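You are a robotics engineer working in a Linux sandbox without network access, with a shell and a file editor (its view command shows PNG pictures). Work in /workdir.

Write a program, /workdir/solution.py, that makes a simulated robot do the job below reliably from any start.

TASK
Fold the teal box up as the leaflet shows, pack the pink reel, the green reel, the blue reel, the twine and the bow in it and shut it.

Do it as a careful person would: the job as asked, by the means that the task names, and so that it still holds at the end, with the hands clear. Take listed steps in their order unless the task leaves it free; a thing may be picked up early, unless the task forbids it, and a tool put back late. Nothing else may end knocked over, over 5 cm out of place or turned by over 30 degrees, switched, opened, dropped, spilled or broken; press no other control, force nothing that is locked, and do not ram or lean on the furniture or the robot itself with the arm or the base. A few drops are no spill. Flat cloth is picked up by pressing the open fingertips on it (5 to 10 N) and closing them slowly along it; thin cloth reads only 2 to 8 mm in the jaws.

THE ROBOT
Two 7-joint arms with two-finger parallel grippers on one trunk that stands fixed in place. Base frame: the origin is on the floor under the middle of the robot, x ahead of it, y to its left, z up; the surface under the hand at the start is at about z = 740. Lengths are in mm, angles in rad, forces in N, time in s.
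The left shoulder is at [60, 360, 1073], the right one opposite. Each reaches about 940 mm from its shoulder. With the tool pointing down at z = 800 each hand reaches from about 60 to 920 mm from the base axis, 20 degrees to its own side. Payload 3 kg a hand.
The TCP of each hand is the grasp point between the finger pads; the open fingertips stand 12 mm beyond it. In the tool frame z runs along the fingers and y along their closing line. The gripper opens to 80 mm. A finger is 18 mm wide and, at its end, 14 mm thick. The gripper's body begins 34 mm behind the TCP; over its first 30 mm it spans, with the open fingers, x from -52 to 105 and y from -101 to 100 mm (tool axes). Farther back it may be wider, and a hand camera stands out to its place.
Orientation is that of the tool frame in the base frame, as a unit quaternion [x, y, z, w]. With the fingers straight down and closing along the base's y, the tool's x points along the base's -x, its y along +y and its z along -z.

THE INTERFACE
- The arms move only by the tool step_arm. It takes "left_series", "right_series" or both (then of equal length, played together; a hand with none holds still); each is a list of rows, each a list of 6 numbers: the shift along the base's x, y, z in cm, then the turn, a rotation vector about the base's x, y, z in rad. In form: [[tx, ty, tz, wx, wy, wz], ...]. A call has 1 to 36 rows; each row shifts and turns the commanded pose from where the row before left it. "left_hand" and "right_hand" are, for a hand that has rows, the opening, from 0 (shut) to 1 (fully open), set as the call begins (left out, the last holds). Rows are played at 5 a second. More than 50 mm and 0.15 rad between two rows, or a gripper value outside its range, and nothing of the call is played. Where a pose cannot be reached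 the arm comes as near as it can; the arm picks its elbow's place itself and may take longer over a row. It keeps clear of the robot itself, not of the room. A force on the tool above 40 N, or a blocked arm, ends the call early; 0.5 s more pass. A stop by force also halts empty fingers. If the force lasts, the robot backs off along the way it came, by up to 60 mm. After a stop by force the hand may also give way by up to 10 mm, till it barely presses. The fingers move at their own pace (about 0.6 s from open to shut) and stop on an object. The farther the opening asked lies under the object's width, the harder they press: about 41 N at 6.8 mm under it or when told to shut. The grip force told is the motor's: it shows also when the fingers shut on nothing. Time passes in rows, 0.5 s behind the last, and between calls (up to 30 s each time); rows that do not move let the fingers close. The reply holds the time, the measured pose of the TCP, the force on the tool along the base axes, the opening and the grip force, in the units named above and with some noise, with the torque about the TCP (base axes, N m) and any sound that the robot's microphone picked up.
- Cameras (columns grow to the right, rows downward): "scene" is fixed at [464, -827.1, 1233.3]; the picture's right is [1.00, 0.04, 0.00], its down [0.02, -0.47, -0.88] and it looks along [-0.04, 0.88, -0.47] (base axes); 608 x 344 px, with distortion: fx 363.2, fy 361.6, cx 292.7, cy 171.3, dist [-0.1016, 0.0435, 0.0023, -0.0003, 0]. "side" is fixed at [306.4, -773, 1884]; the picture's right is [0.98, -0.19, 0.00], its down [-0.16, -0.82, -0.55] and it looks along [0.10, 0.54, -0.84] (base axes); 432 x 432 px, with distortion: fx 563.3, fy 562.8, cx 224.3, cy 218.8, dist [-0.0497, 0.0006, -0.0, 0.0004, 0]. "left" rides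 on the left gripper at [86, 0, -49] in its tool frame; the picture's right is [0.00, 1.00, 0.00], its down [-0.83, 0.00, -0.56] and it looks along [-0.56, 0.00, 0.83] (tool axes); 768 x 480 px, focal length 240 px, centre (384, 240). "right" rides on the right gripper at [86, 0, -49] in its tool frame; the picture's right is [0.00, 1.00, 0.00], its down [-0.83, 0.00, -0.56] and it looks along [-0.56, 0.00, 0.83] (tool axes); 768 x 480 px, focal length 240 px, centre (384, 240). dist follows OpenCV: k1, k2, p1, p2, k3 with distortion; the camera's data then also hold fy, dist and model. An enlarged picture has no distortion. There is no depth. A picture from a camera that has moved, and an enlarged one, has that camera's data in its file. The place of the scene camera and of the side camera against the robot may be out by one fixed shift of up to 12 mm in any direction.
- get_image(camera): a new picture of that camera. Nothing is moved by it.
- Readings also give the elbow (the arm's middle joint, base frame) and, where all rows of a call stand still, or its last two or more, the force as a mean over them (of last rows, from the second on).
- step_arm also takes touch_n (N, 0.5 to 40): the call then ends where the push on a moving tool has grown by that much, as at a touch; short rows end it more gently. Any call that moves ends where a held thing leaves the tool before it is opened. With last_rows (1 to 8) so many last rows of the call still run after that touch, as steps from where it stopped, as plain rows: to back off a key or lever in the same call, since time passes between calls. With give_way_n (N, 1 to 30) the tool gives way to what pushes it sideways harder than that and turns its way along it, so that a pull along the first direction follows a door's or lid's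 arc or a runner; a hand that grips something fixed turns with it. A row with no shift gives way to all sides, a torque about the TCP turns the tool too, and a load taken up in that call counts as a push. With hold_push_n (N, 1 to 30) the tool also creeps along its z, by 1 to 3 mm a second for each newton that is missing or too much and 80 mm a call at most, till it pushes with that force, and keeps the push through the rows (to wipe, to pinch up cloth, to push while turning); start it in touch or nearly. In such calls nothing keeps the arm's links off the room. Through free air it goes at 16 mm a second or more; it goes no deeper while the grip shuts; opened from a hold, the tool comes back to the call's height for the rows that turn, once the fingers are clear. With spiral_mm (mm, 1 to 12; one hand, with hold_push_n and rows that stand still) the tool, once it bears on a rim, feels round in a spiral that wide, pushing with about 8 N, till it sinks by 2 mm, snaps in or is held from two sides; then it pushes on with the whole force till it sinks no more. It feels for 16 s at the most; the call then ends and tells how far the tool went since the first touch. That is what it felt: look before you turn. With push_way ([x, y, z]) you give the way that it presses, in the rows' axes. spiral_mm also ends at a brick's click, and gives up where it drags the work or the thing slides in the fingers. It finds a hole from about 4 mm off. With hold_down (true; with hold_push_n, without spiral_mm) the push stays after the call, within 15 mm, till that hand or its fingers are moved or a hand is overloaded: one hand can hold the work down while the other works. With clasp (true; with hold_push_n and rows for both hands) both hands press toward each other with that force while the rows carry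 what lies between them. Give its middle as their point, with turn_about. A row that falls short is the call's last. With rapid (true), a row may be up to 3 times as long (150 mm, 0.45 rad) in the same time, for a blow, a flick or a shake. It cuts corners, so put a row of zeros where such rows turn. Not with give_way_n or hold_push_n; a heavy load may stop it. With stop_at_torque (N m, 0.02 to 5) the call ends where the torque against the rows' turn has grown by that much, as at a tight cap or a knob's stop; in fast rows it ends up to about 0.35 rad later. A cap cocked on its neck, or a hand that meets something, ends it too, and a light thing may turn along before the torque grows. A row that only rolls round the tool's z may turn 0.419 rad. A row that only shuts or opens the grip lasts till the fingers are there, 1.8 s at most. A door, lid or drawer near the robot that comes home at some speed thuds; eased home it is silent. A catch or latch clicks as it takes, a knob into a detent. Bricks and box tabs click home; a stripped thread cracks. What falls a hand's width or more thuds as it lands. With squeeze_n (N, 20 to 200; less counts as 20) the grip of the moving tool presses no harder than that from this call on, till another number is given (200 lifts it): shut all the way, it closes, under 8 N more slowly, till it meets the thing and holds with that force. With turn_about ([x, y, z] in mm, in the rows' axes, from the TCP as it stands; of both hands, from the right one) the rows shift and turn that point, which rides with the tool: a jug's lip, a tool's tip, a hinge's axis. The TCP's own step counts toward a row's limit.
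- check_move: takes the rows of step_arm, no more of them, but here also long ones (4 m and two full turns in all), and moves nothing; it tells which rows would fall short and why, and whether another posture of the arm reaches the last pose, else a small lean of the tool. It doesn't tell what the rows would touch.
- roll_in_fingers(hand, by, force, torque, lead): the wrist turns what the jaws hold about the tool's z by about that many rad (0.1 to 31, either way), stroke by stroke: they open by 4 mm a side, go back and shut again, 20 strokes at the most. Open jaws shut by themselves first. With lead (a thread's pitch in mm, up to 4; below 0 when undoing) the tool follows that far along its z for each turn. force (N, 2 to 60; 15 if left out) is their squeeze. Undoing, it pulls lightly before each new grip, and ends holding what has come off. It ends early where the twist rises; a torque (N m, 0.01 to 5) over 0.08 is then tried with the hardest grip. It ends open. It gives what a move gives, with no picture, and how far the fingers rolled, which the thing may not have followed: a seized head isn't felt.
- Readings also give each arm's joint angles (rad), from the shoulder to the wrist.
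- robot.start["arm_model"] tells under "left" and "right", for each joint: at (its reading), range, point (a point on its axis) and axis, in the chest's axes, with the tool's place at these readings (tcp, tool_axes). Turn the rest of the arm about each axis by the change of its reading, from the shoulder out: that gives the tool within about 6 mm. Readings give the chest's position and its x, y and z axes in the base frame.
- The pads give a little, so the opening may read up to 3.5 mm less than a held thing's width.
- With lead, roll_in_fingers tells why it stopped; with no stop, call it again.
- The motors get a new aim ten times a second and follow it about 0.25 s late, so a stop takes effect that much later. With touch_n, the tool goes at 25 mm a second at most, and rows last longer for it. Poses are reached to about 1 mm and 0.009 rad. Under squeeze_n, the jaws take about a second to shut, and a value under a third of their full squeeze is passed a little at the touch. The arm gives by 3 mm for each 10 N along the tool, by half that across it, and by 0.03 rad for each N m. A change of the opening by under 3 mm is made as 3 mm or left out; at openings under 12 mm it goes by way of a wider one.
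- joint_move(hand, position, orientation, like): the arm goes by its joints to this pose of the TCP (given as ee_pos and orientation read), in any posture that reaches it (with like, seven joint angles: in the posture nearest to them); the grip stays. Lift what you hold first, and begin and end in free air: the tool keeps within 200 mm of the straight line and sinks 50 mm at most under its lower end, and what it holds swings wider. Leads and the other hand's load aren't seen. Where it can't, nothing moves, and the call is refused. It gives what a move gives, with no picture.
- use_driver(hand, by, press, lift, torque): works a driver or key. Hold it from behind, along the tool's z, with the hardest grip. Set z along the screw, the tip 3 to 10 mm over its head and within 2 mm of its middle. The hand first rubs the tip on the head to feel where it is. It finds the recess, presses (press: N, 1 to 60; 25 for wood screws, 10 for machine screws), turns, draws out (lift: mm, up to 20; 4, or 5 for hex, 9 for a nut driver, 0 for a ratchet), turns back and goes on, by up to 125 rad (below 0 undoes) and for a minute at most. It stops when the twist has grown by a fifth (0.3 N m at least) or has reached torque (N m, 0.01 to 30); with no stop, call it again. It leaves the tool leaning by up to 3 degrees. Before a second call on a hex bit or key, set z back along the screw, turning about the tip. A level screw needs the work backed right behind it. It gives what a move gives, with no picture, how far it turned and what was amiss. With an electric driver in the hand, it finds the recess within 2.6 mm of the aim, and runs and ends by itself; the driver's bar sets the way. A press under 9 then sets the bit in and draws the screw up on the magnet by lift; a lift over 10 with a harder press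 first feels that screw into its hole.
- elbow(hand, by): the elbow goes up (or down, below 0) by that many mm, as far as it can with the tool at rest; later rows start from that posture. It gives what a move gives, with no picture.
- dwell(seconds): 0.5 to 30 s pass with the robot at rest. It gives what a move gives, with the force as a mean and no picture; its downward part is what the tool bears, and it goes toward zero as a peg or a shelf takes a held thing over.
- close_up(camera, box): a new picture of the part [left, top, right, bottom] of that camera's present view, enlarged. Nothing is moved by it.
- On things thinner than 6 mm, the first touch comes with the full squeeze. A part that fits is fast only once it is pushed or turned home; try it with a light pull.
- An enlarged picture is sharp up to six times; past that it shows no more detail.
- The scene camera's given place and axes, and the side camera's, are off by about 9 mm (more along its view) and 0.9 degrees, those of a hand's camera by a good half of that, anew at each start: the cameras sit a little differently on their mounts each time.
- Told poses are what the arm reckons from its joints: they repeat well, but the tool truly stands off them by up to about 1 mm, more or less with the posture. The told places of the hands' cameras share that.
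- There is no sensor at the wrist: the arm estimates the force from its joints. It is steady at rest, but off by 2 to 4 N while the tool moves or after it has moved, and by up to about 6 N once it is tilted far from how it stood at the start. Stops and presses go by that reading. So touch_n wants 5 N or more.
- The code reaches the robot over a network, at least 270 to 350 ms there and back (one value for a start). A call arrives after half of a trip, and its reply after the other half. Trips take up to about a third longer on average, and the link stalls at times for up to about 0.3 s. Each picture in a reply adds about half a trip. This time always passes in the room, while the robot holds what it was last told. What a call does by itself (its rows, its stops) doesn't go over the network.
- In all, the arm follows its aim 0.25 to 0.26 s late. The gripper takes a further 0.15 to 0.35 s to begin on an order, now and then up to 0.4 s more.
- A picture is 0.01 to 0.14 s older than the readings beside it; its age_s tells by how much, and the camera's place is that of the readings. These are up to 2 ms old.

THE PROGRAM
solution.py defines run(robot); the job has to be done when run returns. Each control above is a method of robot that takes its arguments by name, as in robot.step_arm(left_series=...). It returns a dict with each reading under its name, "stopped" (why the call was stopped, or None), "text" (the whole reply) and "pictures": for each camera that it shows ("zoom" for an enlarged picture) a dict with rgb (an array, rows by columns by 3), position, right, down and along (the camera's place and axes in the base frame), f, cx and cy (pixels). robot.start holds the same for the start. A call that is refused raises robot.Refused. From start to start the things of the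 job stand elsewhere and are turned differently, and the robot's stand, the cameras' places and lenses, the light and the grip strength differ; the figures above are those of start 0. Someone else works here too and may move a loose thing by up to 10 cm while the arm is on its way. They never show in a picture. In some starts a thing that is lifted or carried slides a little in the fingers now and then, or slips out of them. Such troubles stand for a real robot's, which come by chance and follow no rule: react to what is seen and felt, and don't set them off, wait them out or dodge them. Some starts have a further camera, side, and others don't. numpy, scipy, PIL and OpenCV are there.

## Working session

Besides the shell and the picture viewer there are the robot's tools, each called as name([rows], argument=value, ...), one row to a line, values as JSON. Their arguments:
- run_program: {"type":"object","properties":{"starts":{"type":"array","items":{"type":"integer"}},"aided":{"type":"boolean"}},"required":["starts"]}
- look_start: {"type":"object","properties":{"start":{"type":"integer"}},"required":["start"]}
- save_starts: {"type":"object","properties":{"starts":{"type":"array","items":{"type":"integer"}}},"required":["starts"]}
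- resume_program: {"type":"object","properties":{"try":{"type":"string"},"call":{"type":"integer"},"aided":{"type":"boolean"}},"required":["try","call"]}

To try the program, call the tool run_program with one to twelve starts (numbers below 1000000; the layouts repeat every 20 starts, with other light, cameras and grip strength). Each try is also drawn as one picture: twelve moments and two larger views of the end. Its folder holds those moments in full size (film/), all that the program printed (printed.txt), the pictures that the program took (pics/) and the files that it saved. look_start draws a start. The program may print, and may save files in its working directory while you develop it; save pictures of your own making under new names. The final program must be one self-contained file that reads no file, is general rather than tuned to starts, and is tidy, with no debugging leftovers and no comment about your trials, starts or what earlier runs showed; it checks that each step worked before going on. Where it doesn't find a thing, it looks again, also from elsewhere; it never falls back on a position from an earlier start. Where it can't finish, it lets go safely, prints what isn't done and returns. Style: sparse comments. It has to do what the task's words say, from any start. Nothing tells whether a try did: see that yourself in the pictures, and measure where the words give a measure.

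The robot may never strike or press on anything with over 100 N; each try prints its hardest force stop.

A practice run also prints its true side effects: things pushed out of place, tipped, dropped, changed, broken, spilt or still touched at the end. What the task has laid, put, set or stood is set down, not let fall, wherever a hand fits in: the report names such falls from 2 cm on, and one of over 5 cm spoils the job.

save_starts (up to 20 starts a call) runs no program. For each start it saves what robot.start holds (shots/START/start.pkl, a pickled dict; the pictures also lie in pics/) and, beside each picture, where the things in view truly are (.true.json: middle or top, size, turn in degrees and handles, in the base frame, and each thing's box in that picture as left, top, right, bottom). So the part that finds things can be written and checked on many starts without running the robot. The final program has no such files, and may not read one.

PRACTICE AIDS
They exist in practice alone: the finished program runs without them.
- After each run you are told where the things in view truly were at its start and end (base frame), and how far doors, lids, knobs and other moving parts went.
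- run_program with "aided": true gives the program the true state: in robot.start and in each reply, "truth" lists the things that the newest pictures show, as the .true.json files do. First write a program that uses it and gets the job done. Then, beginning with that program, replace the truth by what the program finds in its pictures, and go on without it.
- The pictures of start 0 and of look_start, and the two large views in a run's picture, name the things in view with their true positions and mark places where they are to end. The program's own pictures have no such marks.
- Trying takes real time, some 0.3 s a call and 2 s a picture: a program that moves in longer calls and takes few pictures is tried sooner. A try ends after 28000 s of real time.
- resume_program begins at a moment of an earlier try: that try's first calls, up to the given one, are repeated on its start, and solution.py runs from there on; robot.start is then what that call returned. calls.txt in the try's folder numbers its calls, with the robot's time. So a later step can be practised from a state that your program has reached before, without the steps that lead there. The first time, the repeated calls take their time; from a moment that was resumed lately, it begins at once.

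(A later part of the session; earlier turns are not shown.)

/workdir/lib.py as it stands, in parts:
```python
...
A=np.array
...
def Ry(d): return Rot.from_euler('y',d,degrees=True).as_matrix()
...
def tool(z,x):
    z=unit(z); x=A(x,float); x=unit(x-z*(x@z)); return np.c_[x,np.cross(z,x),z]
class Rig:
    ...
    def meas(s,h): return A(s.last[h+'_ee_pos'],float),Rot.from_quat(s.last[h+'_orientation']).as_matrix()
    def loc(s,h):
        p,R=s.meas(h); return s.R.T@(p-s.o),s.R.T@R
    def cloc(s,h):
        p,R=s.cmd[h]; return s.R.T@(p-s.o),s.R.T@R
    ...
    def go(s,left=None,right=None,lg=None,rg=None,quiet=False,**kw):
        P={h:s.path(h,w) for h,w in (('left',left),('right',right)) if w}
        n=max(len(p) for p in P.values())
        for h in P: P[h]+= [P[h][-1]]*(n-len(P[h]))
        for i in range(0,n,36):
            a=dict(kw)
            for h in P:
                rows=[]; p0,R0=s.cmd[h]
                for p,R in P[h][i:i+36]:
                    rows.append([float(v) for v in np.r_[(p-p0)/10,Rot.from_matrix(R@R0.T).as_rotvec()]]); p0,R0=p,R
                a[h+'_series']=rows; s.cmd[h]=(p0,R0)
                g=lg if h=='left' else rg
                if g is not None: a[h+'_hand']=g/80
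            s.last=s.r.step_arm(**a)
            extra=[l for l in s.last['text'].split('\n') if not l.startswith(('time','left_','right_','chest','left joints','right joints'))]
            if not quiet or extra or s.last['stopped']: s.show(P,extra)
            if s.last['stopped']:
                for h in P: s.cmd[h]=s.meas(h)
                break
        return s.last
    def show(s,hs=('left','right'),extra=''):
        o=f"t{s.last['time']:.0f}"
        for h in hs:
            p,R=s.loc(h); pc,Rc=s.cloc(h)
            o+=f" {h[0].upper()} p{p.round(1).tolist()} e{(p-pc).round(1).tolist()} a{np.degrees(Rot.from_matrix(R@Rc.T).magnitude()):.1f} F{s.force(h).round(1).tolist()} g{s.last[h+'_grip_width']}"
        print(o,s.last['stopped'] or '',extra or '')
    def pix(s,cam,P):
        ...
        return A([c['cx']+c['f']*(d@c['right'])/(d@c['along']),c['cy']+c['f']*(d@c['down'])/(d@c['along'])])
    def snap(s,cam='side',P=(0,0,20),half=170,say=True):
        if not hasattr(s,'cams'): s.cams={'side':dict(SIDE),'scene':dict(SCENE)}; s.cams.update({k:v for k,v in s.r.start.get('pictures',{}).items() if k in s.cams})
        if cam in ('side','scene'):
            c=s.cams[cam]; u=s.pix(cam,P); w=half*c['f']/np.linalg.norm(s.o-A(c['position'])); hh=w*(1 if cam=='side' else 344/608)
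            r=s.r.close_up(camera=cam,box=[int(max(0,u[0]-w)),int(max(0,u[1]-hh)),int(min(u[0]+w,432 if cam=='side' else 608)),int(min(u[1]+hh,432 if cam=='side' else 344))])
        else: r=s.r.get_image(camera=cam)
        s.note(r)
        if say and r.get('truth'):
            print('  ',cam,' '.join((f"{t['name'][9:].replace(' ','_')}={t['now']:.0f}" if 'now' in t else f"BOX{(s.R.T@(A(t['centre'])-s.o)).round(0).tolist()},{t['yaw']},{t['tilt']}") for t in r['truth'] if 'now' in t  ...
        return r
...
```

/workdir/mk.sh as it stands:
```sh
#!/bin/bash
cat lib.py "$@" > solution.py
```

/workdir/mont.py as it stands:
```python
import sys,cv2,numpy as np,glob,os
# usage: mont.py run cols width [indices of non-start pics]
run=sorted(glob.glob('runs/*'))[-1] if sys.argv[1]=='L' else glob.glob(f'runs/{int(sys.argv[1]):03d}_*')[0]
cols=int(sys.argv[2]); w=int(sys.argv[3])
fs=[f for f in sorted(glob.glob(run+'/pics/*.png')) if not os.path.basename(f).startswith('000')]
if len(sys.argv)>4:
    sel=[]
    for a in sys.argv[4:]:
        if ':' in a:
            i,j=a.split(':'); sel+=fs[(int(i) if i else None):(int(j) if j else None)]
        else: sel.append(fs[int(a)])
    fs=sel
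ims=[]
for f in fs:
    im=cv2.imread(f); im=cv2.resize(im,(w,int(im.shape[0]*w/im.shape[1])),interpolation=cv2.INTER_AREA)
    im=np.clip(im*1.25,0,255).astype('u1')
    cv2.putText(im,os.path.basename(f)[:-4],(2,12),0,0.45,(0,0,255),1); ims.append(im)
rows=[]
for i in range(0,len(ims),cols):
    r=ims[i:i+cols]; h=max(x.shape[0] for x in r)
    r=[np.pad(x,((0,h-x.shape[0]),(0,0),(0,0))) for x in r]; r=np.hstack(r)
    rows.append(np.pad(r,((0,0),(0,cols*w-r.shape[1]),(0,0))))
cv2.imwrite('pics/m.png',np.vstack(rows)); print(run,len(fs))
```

run_program(starts=[0], aided=true)

```text
start 0: the program ran to its end; ended at 23 s after 15 calls; force stops 0; side effects: rb box is still touched; picture: runs/006_start0/film.png
truly, at the start (base frame, mm): teal box middle [425.0, -58.0, 741.0], turned -162.0 degrees; pink reel middle [356.0, 350.0, 757.0], turned -168.0 degrees; teal box inside top [425.0, -59.0, 743.0], turned -162.0 degrees; green reel middle [443.0, 326.0, 757.0], turned -168.0 degrees; blue reel middle [373.0, 268.0, 757.0], turned -168.0 degrees; twine middle [460.0, 243.0, 757.0], turned -168.0 degrees; bow middle [391.0, 186.0, 757.0], turned -168.0 degrees; teal box left side middle [529.0, -23.0, 741.0], turned to 0.0 degrees (shut 90.0, open 0.0); box leaflet middle [735.0, 32.0, 873.0], turned -72.0 degrees; teal box left front ear middle [495.0, 79.0, 741.0], turned to -0.0 degrees (shut 90.0, open 0.0); teal box left back ear middle [562.0, -123.0, 741.0], turned to 0.0 degrees (shut 90.0, open 0.0); teal box front wall middle [392.0, 42.0, 741.0], turned to -0.0 degrees (shut 90.0, open 0.0); teal box wall top middle [383.0, 68.0, 741.0], turned to -0.0 degrees (shut 90.0, open 0.0); teal box back wall middle [458.0, -158.0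, 741.0], turned to -0.0 degrees (shut 90.0, open 0.0); teal box inner wall middle [375.0, 93.0, 741.0], turned to 0.0 degrees (shut 90.0, open 0.0); gift wrap work board middle [412.0, 276.0, 744.0], turned -168.0 degrees
truly, at the end (base frame, mm): teal box middle [427.0, -60.0, 741.0], turned -161.0 degrees; pink reel middle [356.0, 350.0, 757.0], turned -168.0 degrees; teal box inside top [427.0, -61.0, 743.0], turned -161.0 degrees; green reel middle [443.0, 326.0, 757.0], turned -168.0 degrees; blue reel middle [373.0, 268.0, 757.0], turned -168.0 degrees; twine middle [460.0, 243.0, 757.0], turned -168.0 degrees; bow middle [391.0, 186.0, 757.0], turned -168.0 degrees; teal box right side middle [322.0, -95.0, 742.0], turned to 1.3 degrees (shut 90.0, open 0.0); teal box front wall middle [393.0, 40.0, 742.0], turned to 0.0 degrees (shut 90.0, open 0.0); teal box right back ear middle [356.0, -194.0, 742.0], turned to 0.0 degrees (shut 90.0, open 0.0); teal box wall top middle [385.0, 66.0, 742.0], turned to -0.0 degrees (shut 90.0, open 0.0); teal box left side middle [531.0, -25.0, 742.0], turned to 0.0 degrees (shut 90.0, open 0.0); teal box left front ear middle [497.0, 77.0, 742.0], turned to 0.0 degrees (shut 90.0, open 0.0); teal box inner wall middle [376.0, 91.0, 742.0], turned to -0.0 degrees (shut 90.0, open 0.0); teal box right front ear middle [288.0, 7.0, 742.0], turned to 0.0 degrees (shut 90.0, open 0.0); teal box back wall middle [460.0, -159.0, 741.0], turned to 0.0 degrees (shut 90.0, open 0.0)
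truly, parts that move: teal box left side turns from 90 (shut) to 0 (open) degrees: 0 at the start, 0 to 0 on the way, 0 at the end; teal box left front ear turns from 90 (shut) to 0 (open) degrees: -0 at the start, -0 to -0 on the way, 0 at the end; teal box left back ear turns from 90 (shut) to 0 (open) degrees: 0 at the start, 0 to 0 on the way, 0 at the end; teal box front wall turns from 90 (shut) to 0 (open) degrees: -0 at the start, -0 to -0 on the way, 0 at the end; teal box wall top turns from 90 (shut) to 0 (open) degrees: -0 at the start, -0 to -0 on the way, -0 at the end; teal box back wall turns from 90 (shut) to 0 (open) degrees: -0 at the start, -0 to -0 on the way, 0 at the end; teal box inner wall turns from 90 (shut) to 0 (open) degrees: 0 at the start, 0 to 0 on the way, -0 at the end; teal box right side turns from 90 (shut) to 0 (open) degrees: 0 at the start, 0 to 1.3 on the way, 1.3 at the end
[425. -58. 740.] [-0.95105652 -0.30901699 -0.        ]
L z [ 0.          0.57357644 -0.81915204]
t4 L p[-20.4, -49.7, 29.3] e[-0.4, 0.3, -0.7] a0.1 F[-0.1, -1.3, -1.4] g0.0 R p[149.5, 40.6, 30.1] e[-0.5, 0.6, 0.1] a0.3 F[0.2, -0.5, -1.3] g0.0  
t6 L p[-19.6, -49.7, 18.5] e[0.4, 0.3, 10.5] a0.2 F[1.7, -0.7, -0.5] g0.0 stopped in row 5 (left hand): the force on the tool changed by as much as was asked; the commanded pose now lies on the row's line, as far along as the tool got ["stopped in row 5 (left hand): the force on the tool changed by as much as was asked; the commanded pose now lies on the row's line, as far along as the tool got"]
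t8 L p[-20.2, -47.6, 18.1] e[-0.6, 2.1, -0.4] a0.2 F[3.4, -5.8, 12.6] g0.0  
t11 R p[150.0, 40.2, 12.5] e[-0.0, 0.2, 4.5] a0.3 F[-1.4, 0.3, -0.7] g0.0 stopped in row 12 (right hand): the force on the tool changed by as much as was asked; the commanded pose now lies on the row's line, as far along as the tool got ["stopped in row 12 (right hand): the force on the tool changed by as much as was asked; the commanded pose now lies on the row's line, as far along as the tool got"]
t12 R p[149.9, 40.1, 12.7] e[-0.1, 0.1, 0.0] a0.2 F[-1.5, 0.7, -1.0] g0.0  
   side BOX[-0.0, 2.0, 1.0],-162.0,0 right_side=0 front_wall=0 right_back_ear=0 wall_top=-0 left_side=0 left_front_ear=0 inner_wall=-0 right_front_ear=0 back_wall=0
t14 R p[144.1, 39.8, 13.0] e[0.1, -0.2, 0.3] a0.3 F[-0.5, 0.1, -2.2] g0.0  
t15 R p[142.8, 40.1, 13.0] e[-0.2, 0.1, 0.3] a0.2 F[-0.4, 0.2, -2.0] g0.0  
t17 R p[142.0, 40.5, 12.9] e[-0.0, 0.5, 0.2] a0.2 F[-0.2, 0.5, -1.9] g0.0  
t18 R p[141.6, 40.4, 12.8] e[0.6, 0.4, 0.1] a0.3 F[3.1, 1.6, -1.5] g0.0  
t20 R p[140.7, 40.6, 12.8] e[0.7, 0.6, 0.1] a0.3 F[3.9, 1.9, -0.8] g0.0  
   side BOX[-1.0, 3.0, 1.0],-162.0,0 right_side=-0 front_wall=0 right_back_ear=0 wall_top=-0 left_side=0 left_front_ear=0 inner_wall=-0 right_front_ear=0 back_wall=0
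t22 R p[137.2, 40.2, 25.1] e[-0.8, 0.2, 0.1] a0.2 F[-1.7, 1.1, -1.8] g0.0  
   side BOX[-1.0, 3.0, 1.0],-161.0,0 right_side=1 front_wall=0 right_back_ear=0 wall_top=-0 left_side=0 left_front_ear=0 inner_wall=-0 right_front_ear=0 back_wall=0
   right BOX[-1.0, 3.0, 1.0],-161.0,0 right_side=1 front_wall=0 right_back_ear=0 wall_top=-0 left_side=0 left_front_ear=0 inner_wall=-0 right_front_ear=0 back_wall=0
```

```bash
cd /workdir; python3 - <<'E'
s=open('lib.py').read()
s=s.replace("""s.last['stopped'] or '',extra or '')""","""(s.last['stopped'] or '')[:60],[e[:200] for e in extra if not e.startswith('stopped')] or '')""")
s=s.replace("def snap(s,cam='side',P=(0,0,20),half=170,say=True):","def snap(s,cam='side',P=(0,0,20),half=170,say=True,only=None):")
s=s.replace("""if 'now' in t and t['name'].startswith('teal') or""","""if 'now' in t and t['name'].startswith('teal') and (abs(t['now'])>0.6) or""")
open('lib.py','w').write(s)
E
cat > e2.py <<'E'
def run(robot):
    g=Rig(robot)
    HL=tool([0,np.sin(np.radians(35)),-np.cos(np.radians(35))],[0,-1,0])
    D=tool([0,0,-1],[0,1,0])
    g.go(left=[([-20,-60,150],HL),([0,-40,30],HL)],right=[([160,40,150],D),([160,40,30],D)],lg=0,rg=0)
    g.go(left=[([0,-40,8],HL,6)],touch_n=6)
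    g.go(left=[(g.loc('left')[0],HL,6)],hold_push_n=25,hold_down=True,push_way=[0,0,-1])
    def trial(R,off,op,x0,zt,push):
        g.go(right=[([x0+6+off,40,40],R),([x0+6+off,40,zt+6],R)],rg=op,quiet=True)
        g.go(right=[([x0+6+off,40,zt-6],R,12)],touch_n=5)
        z=g.loc('right')[0][2]+0.2
        g.go(right=[([x0+6+off,40,z],R,1)],quiet=True)
        g.go(right=[([x0-8+off,40,z],R,14)],touch_n=push)
        p=g.cloc('right')[0]
        g.go(right=[(p+[-0.5,0,0],R,1),(p+[-0.5,0,0],R,2)])
        for dx,dz in ((1,2),(1.5,5),(3,10),(6,16)):
            g.go(right=[(p+[-dx,0,dz],R,3)]); g.snap(P=(120,40,0),half=60)
        g.go(right=[(p+[15,0,16],R,3),(p+[15,0,30],R,1)],quiet=True); g.snap(P=(120,40,0),half=60)
    print('back'); trial(D,14,0,133.6,12,8)
    print('pad'); trial(Ry(4)@D,-40,80,133.6,16,8)
E
./mk.sh e2.py
```

```text
(no output)
```

run_program(starts=[0], aided=true)

```text
start 0: the program ran to its end; ended at 46 s after 33 calls; force stops 0; side effects: rb box is still touched; rb box inner is still touched; picture: runs/007_start0/film.png
truly, at the start (base frame, mm): teal box middle [425.0, -58.0, 741.0], turned -162.0 degrees; pink reel middle [356.0, 350.0, 757.0], turned -168.0 degrees; teal box inside top [425.0, -59.0, 743.0], turned -162.0 degrees; green reel middle [443.0, 326.0, 757.0], turned -168.0 degrees; blue reel middle [373.0, 268.0, 757.0], turned -168.0 degrees; twine middle [460.0, 243.0, 757.0], turned -168.0 degrees; bow middle [391.0, 186.0, 757.0], turned -168.0 degrees; teal box left side middle [529.0, -23.0, 741.0], turned to 0.0 degrees (shut 90.0, open 0.0); box leaflet middle [735.0, 32.0, 873.0], turned -72.0 degrees; teal box left front ear middle [495.0, 79.0, 741.0], turned to -0.0 degrees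 (shut 90.0, open 0.0); teal box left back ear middle [562.0, -123.0, 741.0], turned to 0.0 degrees (shut 90.0, open 0.0); teal box front wall middle [392.0, 42.0, 741.0], turned to -0.0 degrees (shut 90.0, open 0.0); teal box wall top middle [383.0, 68.0, 741.0], turned to -0.0 degrees (shut 90.0, open 0.0); teal box back wall middle [458.0, -158.0, 741.0], turned to -0.0 degrees (shut 90.0, open 0.0); teal box inner wall middle [375.0, 93.0, 741.0], turned to 0.0 degrees (shut 90.0, open 0.0); gift wrap work board middle [412.0, 276.0, 744.0], turned -168.0 degrees
truly, at the end (base frame, mm): teal box middle [427.0, -58.0, 741.0], turned -161.0 degrees; pink reel middle [356.0, 350.0, 757.0], turned -168.0 degrees; teal box inside top [428.0, -60.0, 743.0], turned -161.0 degrees; green reel middle [443.0, 326.0, 757.0], turned -168.0 degrees; blue reel middle [373.0, 268.0, 757.0], turned -168.0 degrees; twine middle [460.0, 243.0, 757.0], turned -168.0 degrees; bow middle [391.0, 186.0, 757.0], turned -168.0 degrees; teal box right side middle [323.0, -94.0, 743.0], turned to 4.3 degrees (shut 90.0, open 0.0); teal box front wall middle [393.0, 42.0, 741.0], turned to 0.0 degrees (shut 90.0, open 0.0); teal box right back ear middle [357.0, -193.0, 743.0], turned to 0.0 degrees (shut 90.0, open 0.0); teal box wall top middle [384.0, 67.0, 741.0], turned to -0.0 degrees (shut 90.0, open 0.0); teal box left side middle [531.0, -22.0, 742.0], turned to 0.0 degrees (shut 90.0, open 0.0); teal box inner wall middle [375.0, 92.0, 741.0], turned to 0.0 degrees (shut 90.0, open 0.0); teal box right front ear middle [288.0, 8.0, 743.0], turned to 0.0 degrees (shut 90.0, open 0.0); teal box left front ear middle [496.0, 79.0, 742.0], turned to 0.0 degrees (shut 90.0, open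 0.0); teal box back wall middle [461.0, -158.0, 741.0], turned to 0.0 degrees (shut 90.0, open 0.0)
truly, parts that move: teal box left side turns from 90 (shut) to 0 (open) degrees: 0 at the start, 0 to 0 on the way, 0 at the end; teal box left front ear turns from 90 (shut) to 0 (open) degrees: -0 at the start, -0 to -0 on the way, 0 at the end; teal box left back ear turns from 90 (shut) to 0 (open) degrees: 0 at the start, 0 to 0 on the way, 0 at the end; teal box front wall turns from 90 (shut) to 0 (open) degrees: -0 at the start, -0 to -0 on the way, 0 at the end; teal box wall top turns from 90 (shut) to 0 (open) degrees: -0 at the start, -0 to -0 on the way, -0 at the end; teal box back wall turns from 90 (shut) to 0 (open) degrees: -0 at the start, -0 to -0 on the way, 0 at the end; teal box inner wall turns from 90 (shut) to 0 (open) degrees: 0 at the start, 0 to 0 on the way, 0 at the end; teal box right side turns from 90 (shut) to 0 (open) degrees: 0 at the start, 0 to 20.1 on the way, 4.3 at the end
t4 L p[0.1, -40.0, 29.1] e[0.1, 0.0, -0.9] a0.2 F[1.6, -1.3, -2.1] g0.0 R p[160.8, 40.0, 30.4] e[0.8, -0.0, 0.4] a0.2 F[-0.3, 0.2, 0.2] g0.0  
t6 L p[0.6, -40.5, 18.5] e[0.6, -0.5, 10.5] a0.2 F[2.0, -1.2, -0.2] g0.0 stopped in row 5 (left hand): the force on the tool changed  
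t8 L p[0.7, -40.1, 18.0] e[0.0, 0.4, -0.5] a0.4 F[4.3, -5.5, 25.4] g0.0  
back
t12 R p[154.1, 38.8, 12.5] e[0.5, -1.2, 6.5] a0.3 F[-0.6, 1.9, -1.4] g0.0 stopped in row 8 (right hand): the force on the tool changed 
t16 R p[145.7, 40.7, 13.1] e[6.1, 0.7, 0.4] a0.3 F[-0.5, 1.7, -2.7] g0.0 stopped in row 12 (right hand): the force on the tool change 
t17 R p[145.5, 40.7, 13.1] e[0.3, 0.1, 0.0] a0.5 F[1.4, 0.4, -2.7] g0.0  
t19 R p[145.5, 40.7, 13.8] e[0.8, 0.1, -1.3] a0.5 F[1.7, 0.2, -3.2] g0.0  
   side BOX[-1.0, 0.0, 1.0],-161.0,0 right_side=1
t21 R p[145.4, 40.8, 16.6] e[1.2, 0.1, -1.5] a0.5 F[4.0, 2.0, -4.6] g0.0  
   side BOX[-1.0, 0.0, 1.0],-161.0,0 right_side=5
t22 R p[144.4, 40.9, 21.0] e[1.7, 0.2, -2.1] a0.5 F[2.3, 1.9, -5.4] g0.0  
   side BOX[-1.0, 0.0, 1.0],-161.0,0 right_side=10
t24 R p[142.1, 41.7, 26.9] e[2.5, 1.0, -2.2] a0.5 F[6.0, 3.3, -5.6] g0.0  
   side BOX[-1.0, 0.0, 1.0],-161.0,0 right_side=17
   side BOX[-1.0, 0.0, 1.0],-161.0,0 right_side=2
pad
t31 R p[99.3, 39.5, 16.5] e[-0.3, -0.5, 6.5] a0.4 F[-1.5, 0.3, -0.2] g79.6 stopped in row 8 (right hand): the force on the tool changed 
t34 R p[92.3, 40.7, 16.5] e[6.7, 0.7, -0.2] a0.2 F[0.9, 0.4, 0.0] g79.7 stopped in row 10 (right hand): the force on the tool change 
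t36 R p[92.2, 40.7, 16.6] e[0.4, 0.0, 0.1] a0.2 F[2.4, -0.7, -0.6] g80.0  
t37 R p[91.9, 40.5, 18.0] e[0.6, -0.2, -0.5] a0.3 F[3.1, 1.5, -1.3] g80.0  
   side BOX[-2.0, 1.0, 1.0],-161.0,0 right_side=4
t39 R p[91.7, 40.6, 20.3] e[1.0, -0.0, -1.2] a0.4 F[4.7, 0.8, -3.1] g80.0  
   side BOX[-2.0, 1.0, 1.0],-161.0,0 right_side=6
t41 R p[90.9, 40.7, 24.9] e[1.6, 0.0, -1.6] a0.4 F[6.2, 1.0, -4.0] g80.0  
   side BOX[-2.0, 1.0, 1.0],-161.0,0 right_side=12
t43 R p[88.8, 41.1, 30.9] e[2.6, 0.4, -1.6] a0.3 F[7.6, 2.1, -4.6] g80.0  
   side BOX[-2.0, 1.0, 1.0],-161.0,0 right_side=20
   side BOX[-2.0, 1.0, 1.0],-161.0,0 right_side=4
```

```bash
cd /workdir
cat > e2.py <<'E'
def run(robot):
    g=Rig(robot)
    HL=tool([0,np.sin(np.radians(35)),-np.cos(np.radians(35))],[0,-1,0])
    D=tool([0,0,-1],[0,1,0])
    g.go(left=[([-20,-60,150],HL),([0,-40,30],HL)],right=[([160,40,150],D),([153,40,20],D)],lg=0,rg=0,quiet=True)
    g.go(left=[([0,-40,8],HL,6)],touch_n=6,quiet=True)
    g.go(left=[(g.loc('left')[0],HL,6)],hold_push_n=25,hold_down=True,push_way=[0,0,-1],quiet=True)
    def at(a,back=0):
        t=np.radians(a)
        if a<=90: x=86.5+47*np.cos(t)+1.3*np.sin(t); z=max(47*np.sin(t)-10,min(47*np.sin(t),8))
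        else: x=86.5+37*np.cos(t)+1.3*np.sin(t); z=37*np.sin(t)+1.3-1.3*np.cos(t)
        return [x+13+back,40,z+12.7]
    g.go(right=[(at(0,6),D,2),(at(0,-2.5),D,4)]+[(at(a,-2.5),D,2) for a in (3,6,10,15,20)]+[(at(a),D,2) for a in (30,40)])
    g.snap(P=(90,40,0),half=100)
    last=20
    for top in (45,70,90,105,120,135,150):
        g.go(right=[(at(a),D,1) for a in range(last,top+1,5)]+[(at(top),D,2)])
        g.snap(P=(90,40,0),half=100)
        last=max(top-55,20)
        g.go(right=[(at(a),D,1) for a in range(top,last-1,-10)],quiet=True)
        g.snap(P=(90,40,0),half=100)
    for i in range(3):
        robot.dwell(seconds=20); g.snap(P=(90,40,0),half=100)
E
./mk.sh e2.py
```

```text
(no output)
```

run_program(starts=[0], aided=true)

```text
start 0: the program ran to its end; ended at 124 s after 39 calls; force stops 0; side effects: rb box is still touched; rb box inner is still touched; picture: runs/008_start0/film.png
truly, at the start (base frame, mm): teal box middle [425.0, -58.0, 741.0], turned -162.0 degrees; pink reel middle [356.0, 350.0, 757.0], turned -168.0 degrees; teal box inside top [425.0, -59.0, 743.0], turned -162.0 degrees; green reel middle [443.0, 326.0, 757.0], turned -168.0 degrees; blue reel middle [373.0, 268.0, 757.0], turned -168.0 degrees; twine middle [460.0, 243.0, 757.0], turned -168.0 degrees; bow middle [391.0, 186.0, 757.0], turned -168.0 degrees; teal box left side middle [529.0, -23.0, 741.0], turned to 0.0 degrees (shut 90.0, open 0.0); box leaflet middle [735.0, 32.0, 873.0], turned -72.0 degrees; teal box left front ear middle [495.0, 79.0, 741.0], turned to -0.0 degrees (shut 90.0, open 0.0); teal box left back ear middle [562.0, -123.0, 741.0], turned to 0.0 degrees (shut 90.0, open 0.0); teal box front wall middle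 [392.0, 42.0, 741.0], turned to -0.0 degrees (shut 90.0, open 0.0); teal box wall top middle [383.0, 68.0, 741.0], turned to -0.0 degrees (shut 90.0, open 0.0); teal box back wall middle [458.0, -158.0, 741.0], turned to -0.0 degrees (shut 90.0, open 0.0); teal box inner wall middle [375.0, 93.0, 741.0], turned to 0.0 degrees (shut 90.0, open 0.0); gift wrap work board middle [412.0, 276.0, 744.0], turned -168.0 degrees
truly, at the end (base frame, mm): teal box middle [426.0, -58.0, 741.0], turned -161.0 degrees; pink reel middle [356.0, 350.0, 757.0], turned -168.0 degrees; teal box inside top [427.0, -60.0, 743.0], turned -161.0 degrees; green reel middle [443.0, 326.0, 757.0], turned -168.0 degrees; blue reel middle [373.0, 268.0, 757.0], turned -168.0 degrees; twine middle [460.0, 243.0, 757.0], turned -168.0 degrees; bow middle [391.0, 186.0, 757.0], turned -168.0 degrees; teal box right side middle [322.0, -94.0, 745.0], turned to 7.4 degrees (shut 90.0, open 0.0); teal box front wall middle [392.0, 41.0, 741.0], turned to 0.0 degrees (shut 90.0, open 0.0); teal box right back ear middle [356.0, -193.0, 745.0], turned to 0.0 degrees (shut 90.0, open 0.0); teal box wall top middle [384.0, 67.0, 741.0], turned to -0.0 degrees (shut 90.0, open 0.0); teal box left side middle [531.0, -23.0, 742.0], turned to 0.0 degrees (shut 90.0, open 0.0); teal box inner wall middle [375.0, 92.0, 741.0], turned to 0.0 degrees (shut 90.0, open 0.0); teal box back wall middle [461.0, -158.0, 741.0], turned to 0.0 degrees (shut 90.0, open 0.0); teal box right front ear middle [288.0, 8.0, 745.0], turned to -0.0 degrees (shut 90.0, open 0.0); teal box left front ear middle [496.0, 79.0, 742.0], turned to 0.0 degrees (shut 90.0, open 0.0)
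truly, parts that move: teal box left side turns from 90 (shut) to 0 (open) degrees: 0 at the start, 0 to 0 on the way, 0 at the end; teal box left front ear turns from 90 (shut) to 0 (open) degrees: -0 at the start, -0 to -0 on the way, 0 at the end; teal box left back ear turns from 90 (shut) to 0 (open) degrees: 0 at the start, 0 to 0 on the way, 0 at the end; teal box front wall turns from 90 (shut) to 0 (open) degrees: -0 at the start, -0 to -0 on the way, 0 at the end; teal box wall top turns from 90 (shut) to 0 (open) degrees: -0 at the start, -0 to -0 on the way, -0 at the end; teal box back wall turns from 90 (shut) to 0 (open) degrees: -0 at the start, -0 to -0 on the way, 0 at the end; teal box inner wall turns from 90 (shut) to 0 (open) degrees: 0 at the start, 0 to 0 on the way, 0 at the end; teal box right side turns from 90 (shut) to 0 (open) degrees: 0 at the start, 0 to 22.5 on the way, 7.4 at the end
t6 L p[0.1, -40.0, 18.5] e[0.1, -0.0, 10.5] a0.3 F[1.0, -1.1, -1.0] g0.0 stopped in row 5 (left hand): the force on the tool changed  
t13 R p[140.4, 40.4, 31.3] e[4.0, 0.4, -1.6] a0.7 F[10.8, 2.2, -5.0] g0.0  
   side BOX[-1.0, 0.0, 1.0],-161.0,0 right_side=22
t16 R p[134.0, 39.1, 36.0] e[0.4, -0.9, 0.1] a0.3 F[1.0, -0.0, -2.3] g0.0  
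   side BOX[-1.0, 0.0, 1.0],-161.0,0 right_side=8
   side BOX[-1.0, 0.0, 1.0],-161.0,0 right_side=8
t22 R p[116.9, 39.0, 47.2] e[0.1, -1.0, 0.3] a0.3 F[0.6, 0.9, -0.6] g0.0  
   side BOX[-1.0, 0.0, 1.0],-161.0,0 right_side=7
   side BOX[-1.0, 0.0, 1.0],-161.0,0 right_side=7
t29 R p[101.4, 38.9, 50.2] e[0.6, -1.1, 0.5] a0.3 F[-1.5, 1.0, -0.3] g0.0  
   side BOX[-1.0, 0.0, 1.0],-161.0,0 right_side=7
   side BOX[-1.0, 0.0, 1.0],-161.0,0 right_side=7
t36 R p[90.9, 39.1, 50.7] e[-0.2, -0.9, 0.6] a0.3 F[2.2, 0.4, -1.2] g0.0  
   side BOX[-1.0, 0.0, 1.0],-161.0,0 right_side=7
   side BOX[-1.0, 0.0, 1.0],-161.0,0 right_side=7
t43 R p[82.3, 39.0, 47.2] e[0.1, -1.0, 0.5] a0.3 F[1.5, 1.3, 0.6] g0.0  
   side BOX[-1.0, 0.0, 1.0],-161.0,0 right_side=7
   side BOX[-1.0, 0.0, 1.0],-161.0,0 right_side=7
t50 R p[74.1, 38.8, 42.2] e[-0.1, -1.2, 1.1] a0.3 F[2.4, -0.3, -0.2] g0.0  
   side BOX[-1.0, 0.0, 1.0],-161.0,0 right_side=7
   side BOX[-1.0, 0.0, 1.0],-161.0,0 right_side=7
t58 R p[67.9, 39.3, 34.4] e[-0.2, -0.7, 0.8] a0.3 F[1.5, -0.6, 0.5] g0.0  
   side BOX[-1.0, 0.0, 1.0],-161.0,0 right_side=7
   side BOX[-1.0, 0.0, 1.0],-161.0,0 right_side=7
   side BOX[-1.0, 0.0, 1.0],-161.0,0 right_side=7
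   side BOX[-1.0, 0.0, 1.0],-161.0,0 right_side=7
   side BOX[-1.0, 0.0, 1.0],-161.0,0 right_side=7
```

```bash
cd /workdir
cat > e2.py <<'E'
def run(robot):
    g=Rig(robot)
    HL=tool([0,np.sin(np.radians(35)),-np.cos(np.radians(35))],[0,-1,0])
    D=tool([0,0,-1],[0,1,0])
    g.go(left=[([-20,-60,150],HL),([0,-40,30],HL)],right=[([160,40,150],D),([153,40,20],D)],lg=0,rg=0,quiet=True)
    g.go(left=[([0,-40,8],HL,6)],touch_n=6,quiet=True)
    g.go(left=[(g.loc('left')[0],HL,6)],hold_push_n=25,hold_down=True,push_way=[0,0,-1],quiet=True)
    def at(a,back=0,d=10):
        t=np.radians(a)
        if a<=90: x=86.5+47*np.cos(t)+1.3*np.sin(t); z=max(47*np.sin(t)-d,0)
        else: x=86.5+37*np.cos(t)+1.3*np.sin(t); z=37*np.sin(t)+1.3-1.3*np.cos(t)
        return [x+13+back,40,z+12.7]
    g.go(right=[(at(0,6),D,2),(at(0,-3,0),D,4)]+[(at(a,-3,0),D,2) for a in (3,6,10,15,20,25,30,35)])
    g.snap(P=(90,40,0),half=100)
    g.go(right=[(at(a,0,0),D,1) for a in (30,25)]+[(at(0,3,0),D,2)])
    g.snap(P=(90,40,0),half=100)
    last=15
    for top in (45,70,90,105,120,135,150):
        g.go(right=[(at(a),D,1) for a in range(last,top+1,5)]+[(at(top),D,2)])
        g.snap(P=(90,40,0),half=100)
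        last=max(top-55,10)
        g.go(right=[(at(a),D,1) for a in range(top,last-1,-5)],quiet=True)
        g.snap(P=(90,40,0),half=100)
    for i in range(2):
        robot.dwell(seconds=20); g.snap(P=(90,40,0),half=100)
E
./mk.sh e2.py
```

```text
(no output)
```

run_program(starts=[0], aided=true)

```text
start 0: the program ran to its end; ended at 113 s after 39 calls; force stops 1, the hardest at 40 N; side effects: rb box is still touched; picture: runs/009_start0/film.png
truly, at the start (base frame, mm): teal box middle [425.0, -58.0, 741.0], turned -162.0 degrees; pink reel middle [356.0, 350.0, 757.0], turned -168.0 degrees; teal box inside top [425.0, -59.0, 743.0], turned -162.0 degrees; green reel middle [443.0, 326.0, 757.0], turned -168.0 degrees; blue reel middle [373.0, 268.0, 757.0], turned -168.0 degrees; twine middle [460.0, 243.0, 757.0], turned -168.0 degrees; bow middle [391.0, 186.0, 757.0], turned -168.0 degrees; teal box left side middle [529.0, -23.0, 741.0], turned to 0.0 degrees (shut 90.0, open 0.0); box leaflet middle [735.0, 32.0, 873.0], turned -72.0 degrees; teal box left front ear middle [495.0, 79.0, 741.0], turned to -0.0 degrees (shut 90.0, open 0.0); teal box left back ear middle [562.0, -123.0, 741.0], turned to 0.0 degrees (shut 90.0, open 0.0); teal box front wall middle [392.0, 42.0, 741.0], turned to -0.0 degrees (shut 90.0, open 0.0); teal box wall top middle [383.0, 68.0, 741.0], turned to -0.0 degrees (shut 90.0, open 0.0); teal box back wall middle [458.0, -158.0, 741.0], turned to -0.0 degrees (shut 90.0, open 0.0); teal box inner wall middle [375.0, 93.0, 741.0], turned to 0.0 degrees (shut 90.0, open 0.0); gift wrap work board middle [412.0, 276.0, 744.0], turned -168.0 degrees
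truly, at the end (base frame, mm): teal box middle [428.0, -57.0, 741.0], turned -161.0 degrees; pink reel middle [356.0, 350.0, 757.0], turned -168.0 degrees; teal box inside top [428.0, -59.0, 743.0], turned -161.0 degrees; green reel middle [443.0, 326.0, 757.0], turned -168.0 degrees; blue reel middle [373.0, 268.0, 757.0], turned -168.0 degrees; twine middle [460.0, 243.0, 757.0], turned -168.0 degrees; bow middle [391.0, 186.0, 757.0], turned -168.0 degrees; teal box right side middle [324.0, -93.0, 742.0], turned to 0.8 degrees (shut 90.0, open 0.0); teal box front wall middle [393.0, 42.0, 742.0], turned to 0.0 degrees (shut 90.0, open 0.0); teal box right back ear middle [358.0, -192.0, 742.0], turned to 0.0 degrees (shut 90.0, open 0.0); teal box wall top middle [384.0, 68.0, 742.0], turned to -0.0 degrees (shut 90.0, open 0.0); teal box left side middle [532.0, -20.0, 742.0], turned to 0.0 degrees (shut 90.0, open 0.0); teal box inner wall middle [375.0, 93.0, 742.0], turned to 0.0 degrees (shut 90.0, open 0.0); teal box right front ear middle [288.0, 8.0, 742.0], turned to 0.0 degrees (shut 90.0, open 0.0); teal box left front ear middle [496.0, 81.0, 742.0], turned to 0.0 degrees (shut 90.0, open 0.0); teal box back wall middle [462.0, -156.0, 741.0], turned to -0.0 degrees (shut 90.0, open 0.0)
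truly, parts that move: teal box left side turns from 90 (shut) to 0 (open) degrees: 0 at the start, 0 to 0 on the way, 0 at the end; teal box left front ear turns from 90 (shut) to 0 (open) degrees: -0 at the start, -0 to -0 on the way, 0 at the end; teal box left back ear turns from 90 (shut) to 0 (open) degrees: 0 at the start, 0 to 0 on the way, 0 at the end; teal box front wall turns from 90 (shut) to 0 (open) degrees: -0 at the start, -0 to -0 on the way, 0 at the end; teal box wall top turns from 90 (shut) to 0 (open) degrees: -0 at the start, -0 to -0 on the way, -0 at the end; teal box back wall turns from 90 (shut) to 0 (open) degrees: -0 at the start, -0 to -0 on the way, -0 at the end; teal box inner wall turns from 90 (shut) to 0 (open) degrees: 0 at the start, 0 to 0 on the way, 0 at the end; teal box right side turns from 90 (shut) to 0 (open) degrees: 0 at the start, 0 to 0.8 on the way, 0.8 at the end
0.2] a0.2 F[1.0, 0.7, -3.1] g0.0  
   side BOX[0.0, 0.0, 1.0],-162.0,0
t16 R p[150.1, 39.6, 13.0] e[0.6, -0.4, 0.3] a0.2 F[-1.0, -0.7, -1.2] g0.0  
   side BOX[0.0, 0.0, 1.0],-162.0,0
t19 R p[133.9, 39.3, 36.4] e[0.3, -0.7, 0.5] a0.3 F[0.0, -0.5, -1.8] g0.0  
   side BOX[0.0, 0.0, 1.0],-162.0,0
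   side BOX[0.0, 0.0, 1.0],-162.0,0
t24 R p[142.2, 40.5, 27.8] e[25.4, 0.5, -19.1] a0.7 F[-1.2, 2.1, -0.3] g0.0 stopped in row 8 (left hand): the force on the tool passed i ['stops so far: 1, the hardest at 40 N']
   side BOX[-2.0, -0.0, 1.0],-161.0,0 right_side=1
t28 R p[145.5, 39.9, 14.7] e[0.3, -0.1, -0.2] a0.2 F[-2.0, 1.0, 0.9] g0.0  ['stops so far: 1, the hardest at 40 N']
   side BOX[-2.0, -0.0, 1.0],-161.0,0 right_side=1
t33 R p[101.0, 40.4, 49.6] e[0.2, 0.4, -0.1] a0.2 F[-0.0, -0.1, -1.1] g0.0  ['stops so far: 1, the hardest at 40 N']
   side BOX[-2.0, -0.0, 1.0],-161.0,0 right_side=1
t36 R p[138.4, 40.2, 29.4] e[-0.3, 0.2, -0.3] a0.2 F[0.2, 0.7, -0.6] g0.0  ['stops so far: 1, the hardest at 40 N']
   side BOX[-2.0, -0.0, 1.0],-161.0,0 right_side=1
t41 R p[91.1, 39.6, 49.6] e[-0.1, -0.4, -0.5] a0.2 F[1.4, 1.2, 0.5] g0.0  ['stops so far: 1, the hardest at 40 N']
   side BOX[-2.0, -0.0, 1.0],-161.0,0 right_side=1
t45 R p[130.9, 40.2, 38.3] e[0.2, 0.2, -0.4] a0.2 F[-1.7, 0.0, 0.5] g0.0  ['stops so far: 1, the hardest at 40 N']
   side BOX[-2.0, -0.0, 1.0],-161.0,0 right_side=1
t50 R p[81.9, 39.8, 46.4] e[-0.2, -0.2, -0.3] a0.2 F[2.1, -0.3, -1.2] g0.0  ['stops so far: 1, the hardest at 40 N']
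   side BOX[-2.0, -0.0, 1.0],-161.0,0 right_side=1
t53 R p[120.4, 40.3, 45.8] e[-0.1, 0.3, 0.5] a0.2 F[-0.4, -0.2, -0.6] g0.0  ['stops so far: 1, the hardest at 40 N']
   side BOX[-2.0, -0.0, 1.0],-161.0,0 right_side=1
t58 R p[74.7, 39.9, 40.9] e[0.4, -0.1, -0.2] a0.2 F[1.1, -1.3, 0.2] g0.0  ['stops so far: 1, the hardest at 40 N']
   side BOX[-2.0, -0.0, 1.0],-161.0,0 right_side=1
t62 R p[108.8, 39.8, 48.9] e[-0.1, -0.2, -0.1] a0.2 F[0.2, -0.2, -1.0] g0.0  ['stops so far: 1, the hardest at 40 N']
   side BOX[-2.0, -0.0, 1.0],-161.0,0 right_side=1
t66 R p[67.9, 39.7, 33.7] e[-0.2, -0.3, 0.1] a0.2 F[-0.0, 0.3, -0.3] g0.0  ['stops so far: 1, the hardest at 40 N']
   side BOX[-2.0, -0.0, 1.0],-161.0,0 right_side=1
t70 R p[97.8, 40.1, 51.3] e[0.2, 0.1, 0.3] a0.2 F[-0.2, 1.4, -0.8] g0.0  ['stops so far: 1, the hardest at 40 N']
   side BOX[-3.0, -0.0, 1.0],-161.0,0 right_side=1
   side BOX[-3.0, -0.0, 1.0],-161.0,0 right_side=1
   side BOX[-3.0, -0.0, 1.0],-161.0,0 right_side=1
```

```bash
cd /workdir; head -8 runs/009_start0/printed.txt | cut -c1-200; head -12 runs/009_start0/calls.txt; python3 mont.py L 3 400 0:3
```

```text
t6 L p[0.1, -40.0, 18.5] e[0.1, -0.0, 10.5] a0.3 F[1.0, -1.1, -1.0] g0.0 stopped in row 5 (left hand): the force on the tool changed  
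t14 R p[136.3, 39.4, 39.5] e[0.5, -0.6, -0.2] a0.2 F[1.0, 0.7, -3.1] g0.0  
   side BOX[0.0, 0.0, 1.0],-162.0,0
t16 R p[150.1, 39.6, 13.0] e[0.6, -0.4, 0.3] a0.2 F[-1.0, -0.7, -1.2] g0.0  
   side BOX[0.0, 0.0, 1.0],-162.0,0
t19 R p[133.9, 39.3, 36.4] e[0.3, -0.7, 0.5] a0.3 F[0.0, -0.5, -1.8] g0.0  
   side BOX[0.0, 0.0, 1.0],-162.0,0
   side BOX[0.0, 0.0, 1.0],-162.0,0
1 4.5 s step_arm
2 6.4 s step_arm
3 8.4 s step_arm
4 13.6 s step_arm
5 13.9 s close_up
6 15.7 s step_arm
7 16.0 s close_up
8 18.7 s step_arm
9 19.0 s close_up
10 21.6 s step_arm
11 21.9 s close_up
12 24.3 s step_arm
runs/009_start0 3
```

View /workdir/pics/m.png

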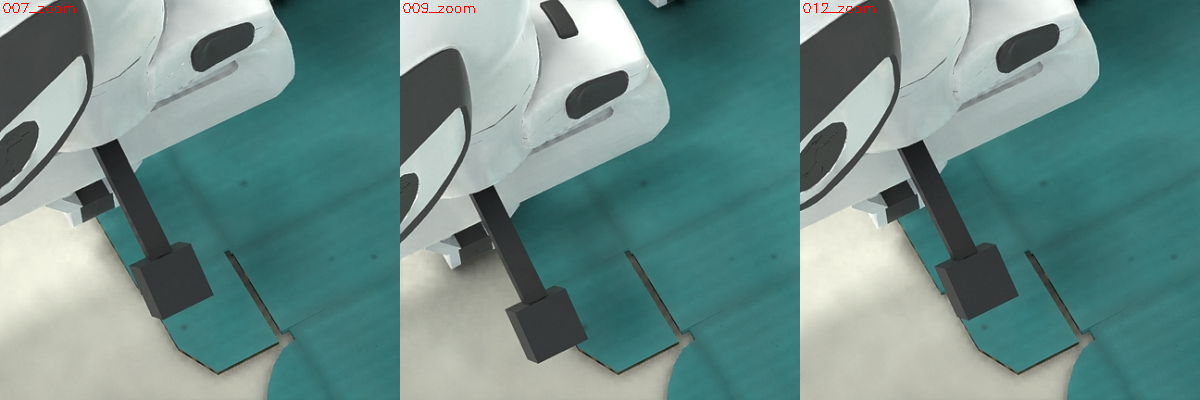

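```bash
cd /workdir; python3 - <<'E'
s=open('lib.py').read()
s=s.replace("if not l.startswith(('time',","if not l.startswith(('stops so far','time',")
open('lib.py','w').write(s)
E
cat > e2.py <<'E'
def run(robot):
    g=Rig(robot)
    HL=tool([0,np.sin(np.radians(35)),-np.cos(np.radians(35))],[0,-1,0])
    D=Ry(3)@tool([0,0,-1],[0,1,0])
    off=-D@A([0,0,12.])-A([40*np.cos(0.052),0,-40*np.sin(0.052)])   # pad tip -> TCP
    g.go(left=[([-20,-60,150],HL),([0,-45,30],HL)],right=[(off+[142,40,150],D),(off+[142,40,8],D)],lg=0,rg=80,quiet=True)
    g.go(left=[([0,-45,8],HL,6)],touch_n=6,quiet=True)
    g.go(left=[(g.loc('left')[0],HL,6)],hold_push_n=22,hold_down=True,push_way=[0,0,-1],quiet=True)
    g.go(right=[(off+[140,40,-4],D,10)],touch_n=5)
    p=g.loc('right')[0]; print(p-off)
    g.go(right=[(p+[-4,0,0],D,3)],quiet=True)
    way=(g.R@[-1,0,0]).tolist()
    g.go(right=[(p+[-4,0,0],D,3)],hold_push_n=12,push_way=way); g.cmd['right']=g.meas('right'); p=g.loc('right')[0]
    g.go(right=[(p+[-1,0,10],D,6),(p+[-4,0,20],D,6)],hold_push_n=12,push_way=way); g.cmd['right']=g.meas('right')
    g.snap(P=(90,40,0),half=100)
    def at(a,back=0,d=10):
        t=np.radians(a)
        if a<=90: x=86.5+47*np.cos(t)+1.3*np.sin(t); z=max(47*np.sin(t)-d,0)
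        else: x=86.5+37*np.cos(t)+1.3*np.sin(t); z=37*np.sin(t)+1.3-1.3*np.cos(t)
        return off+[x+back,40,z+1.2]
    g.go(right=[(at(30,3,5),D,2),(at(0,3,0),D,2)])
    g.snap(P=(90,40,0),half=100)
    last=15
    for top in (45,70,90,105,120,135):
        g.go(right=[(at(a),D,1) for a in range(last,top+1,5)]+[(at(top),D,2)])
        g.snap(P=(90,40,0),half=100)
        last=max(top-55,10)
        g.go(right=[(at(a),D,1) for a in range(top,last-1,-5)],quiet=True)
        g.snap(P=(90,40,0),half=100)
    for i in range(1):
        robot.dwell(seconds=30); g.snap(P=(90,40,0),half=100)
E
./mk.sh e2.py
```

```text
(no output)
```

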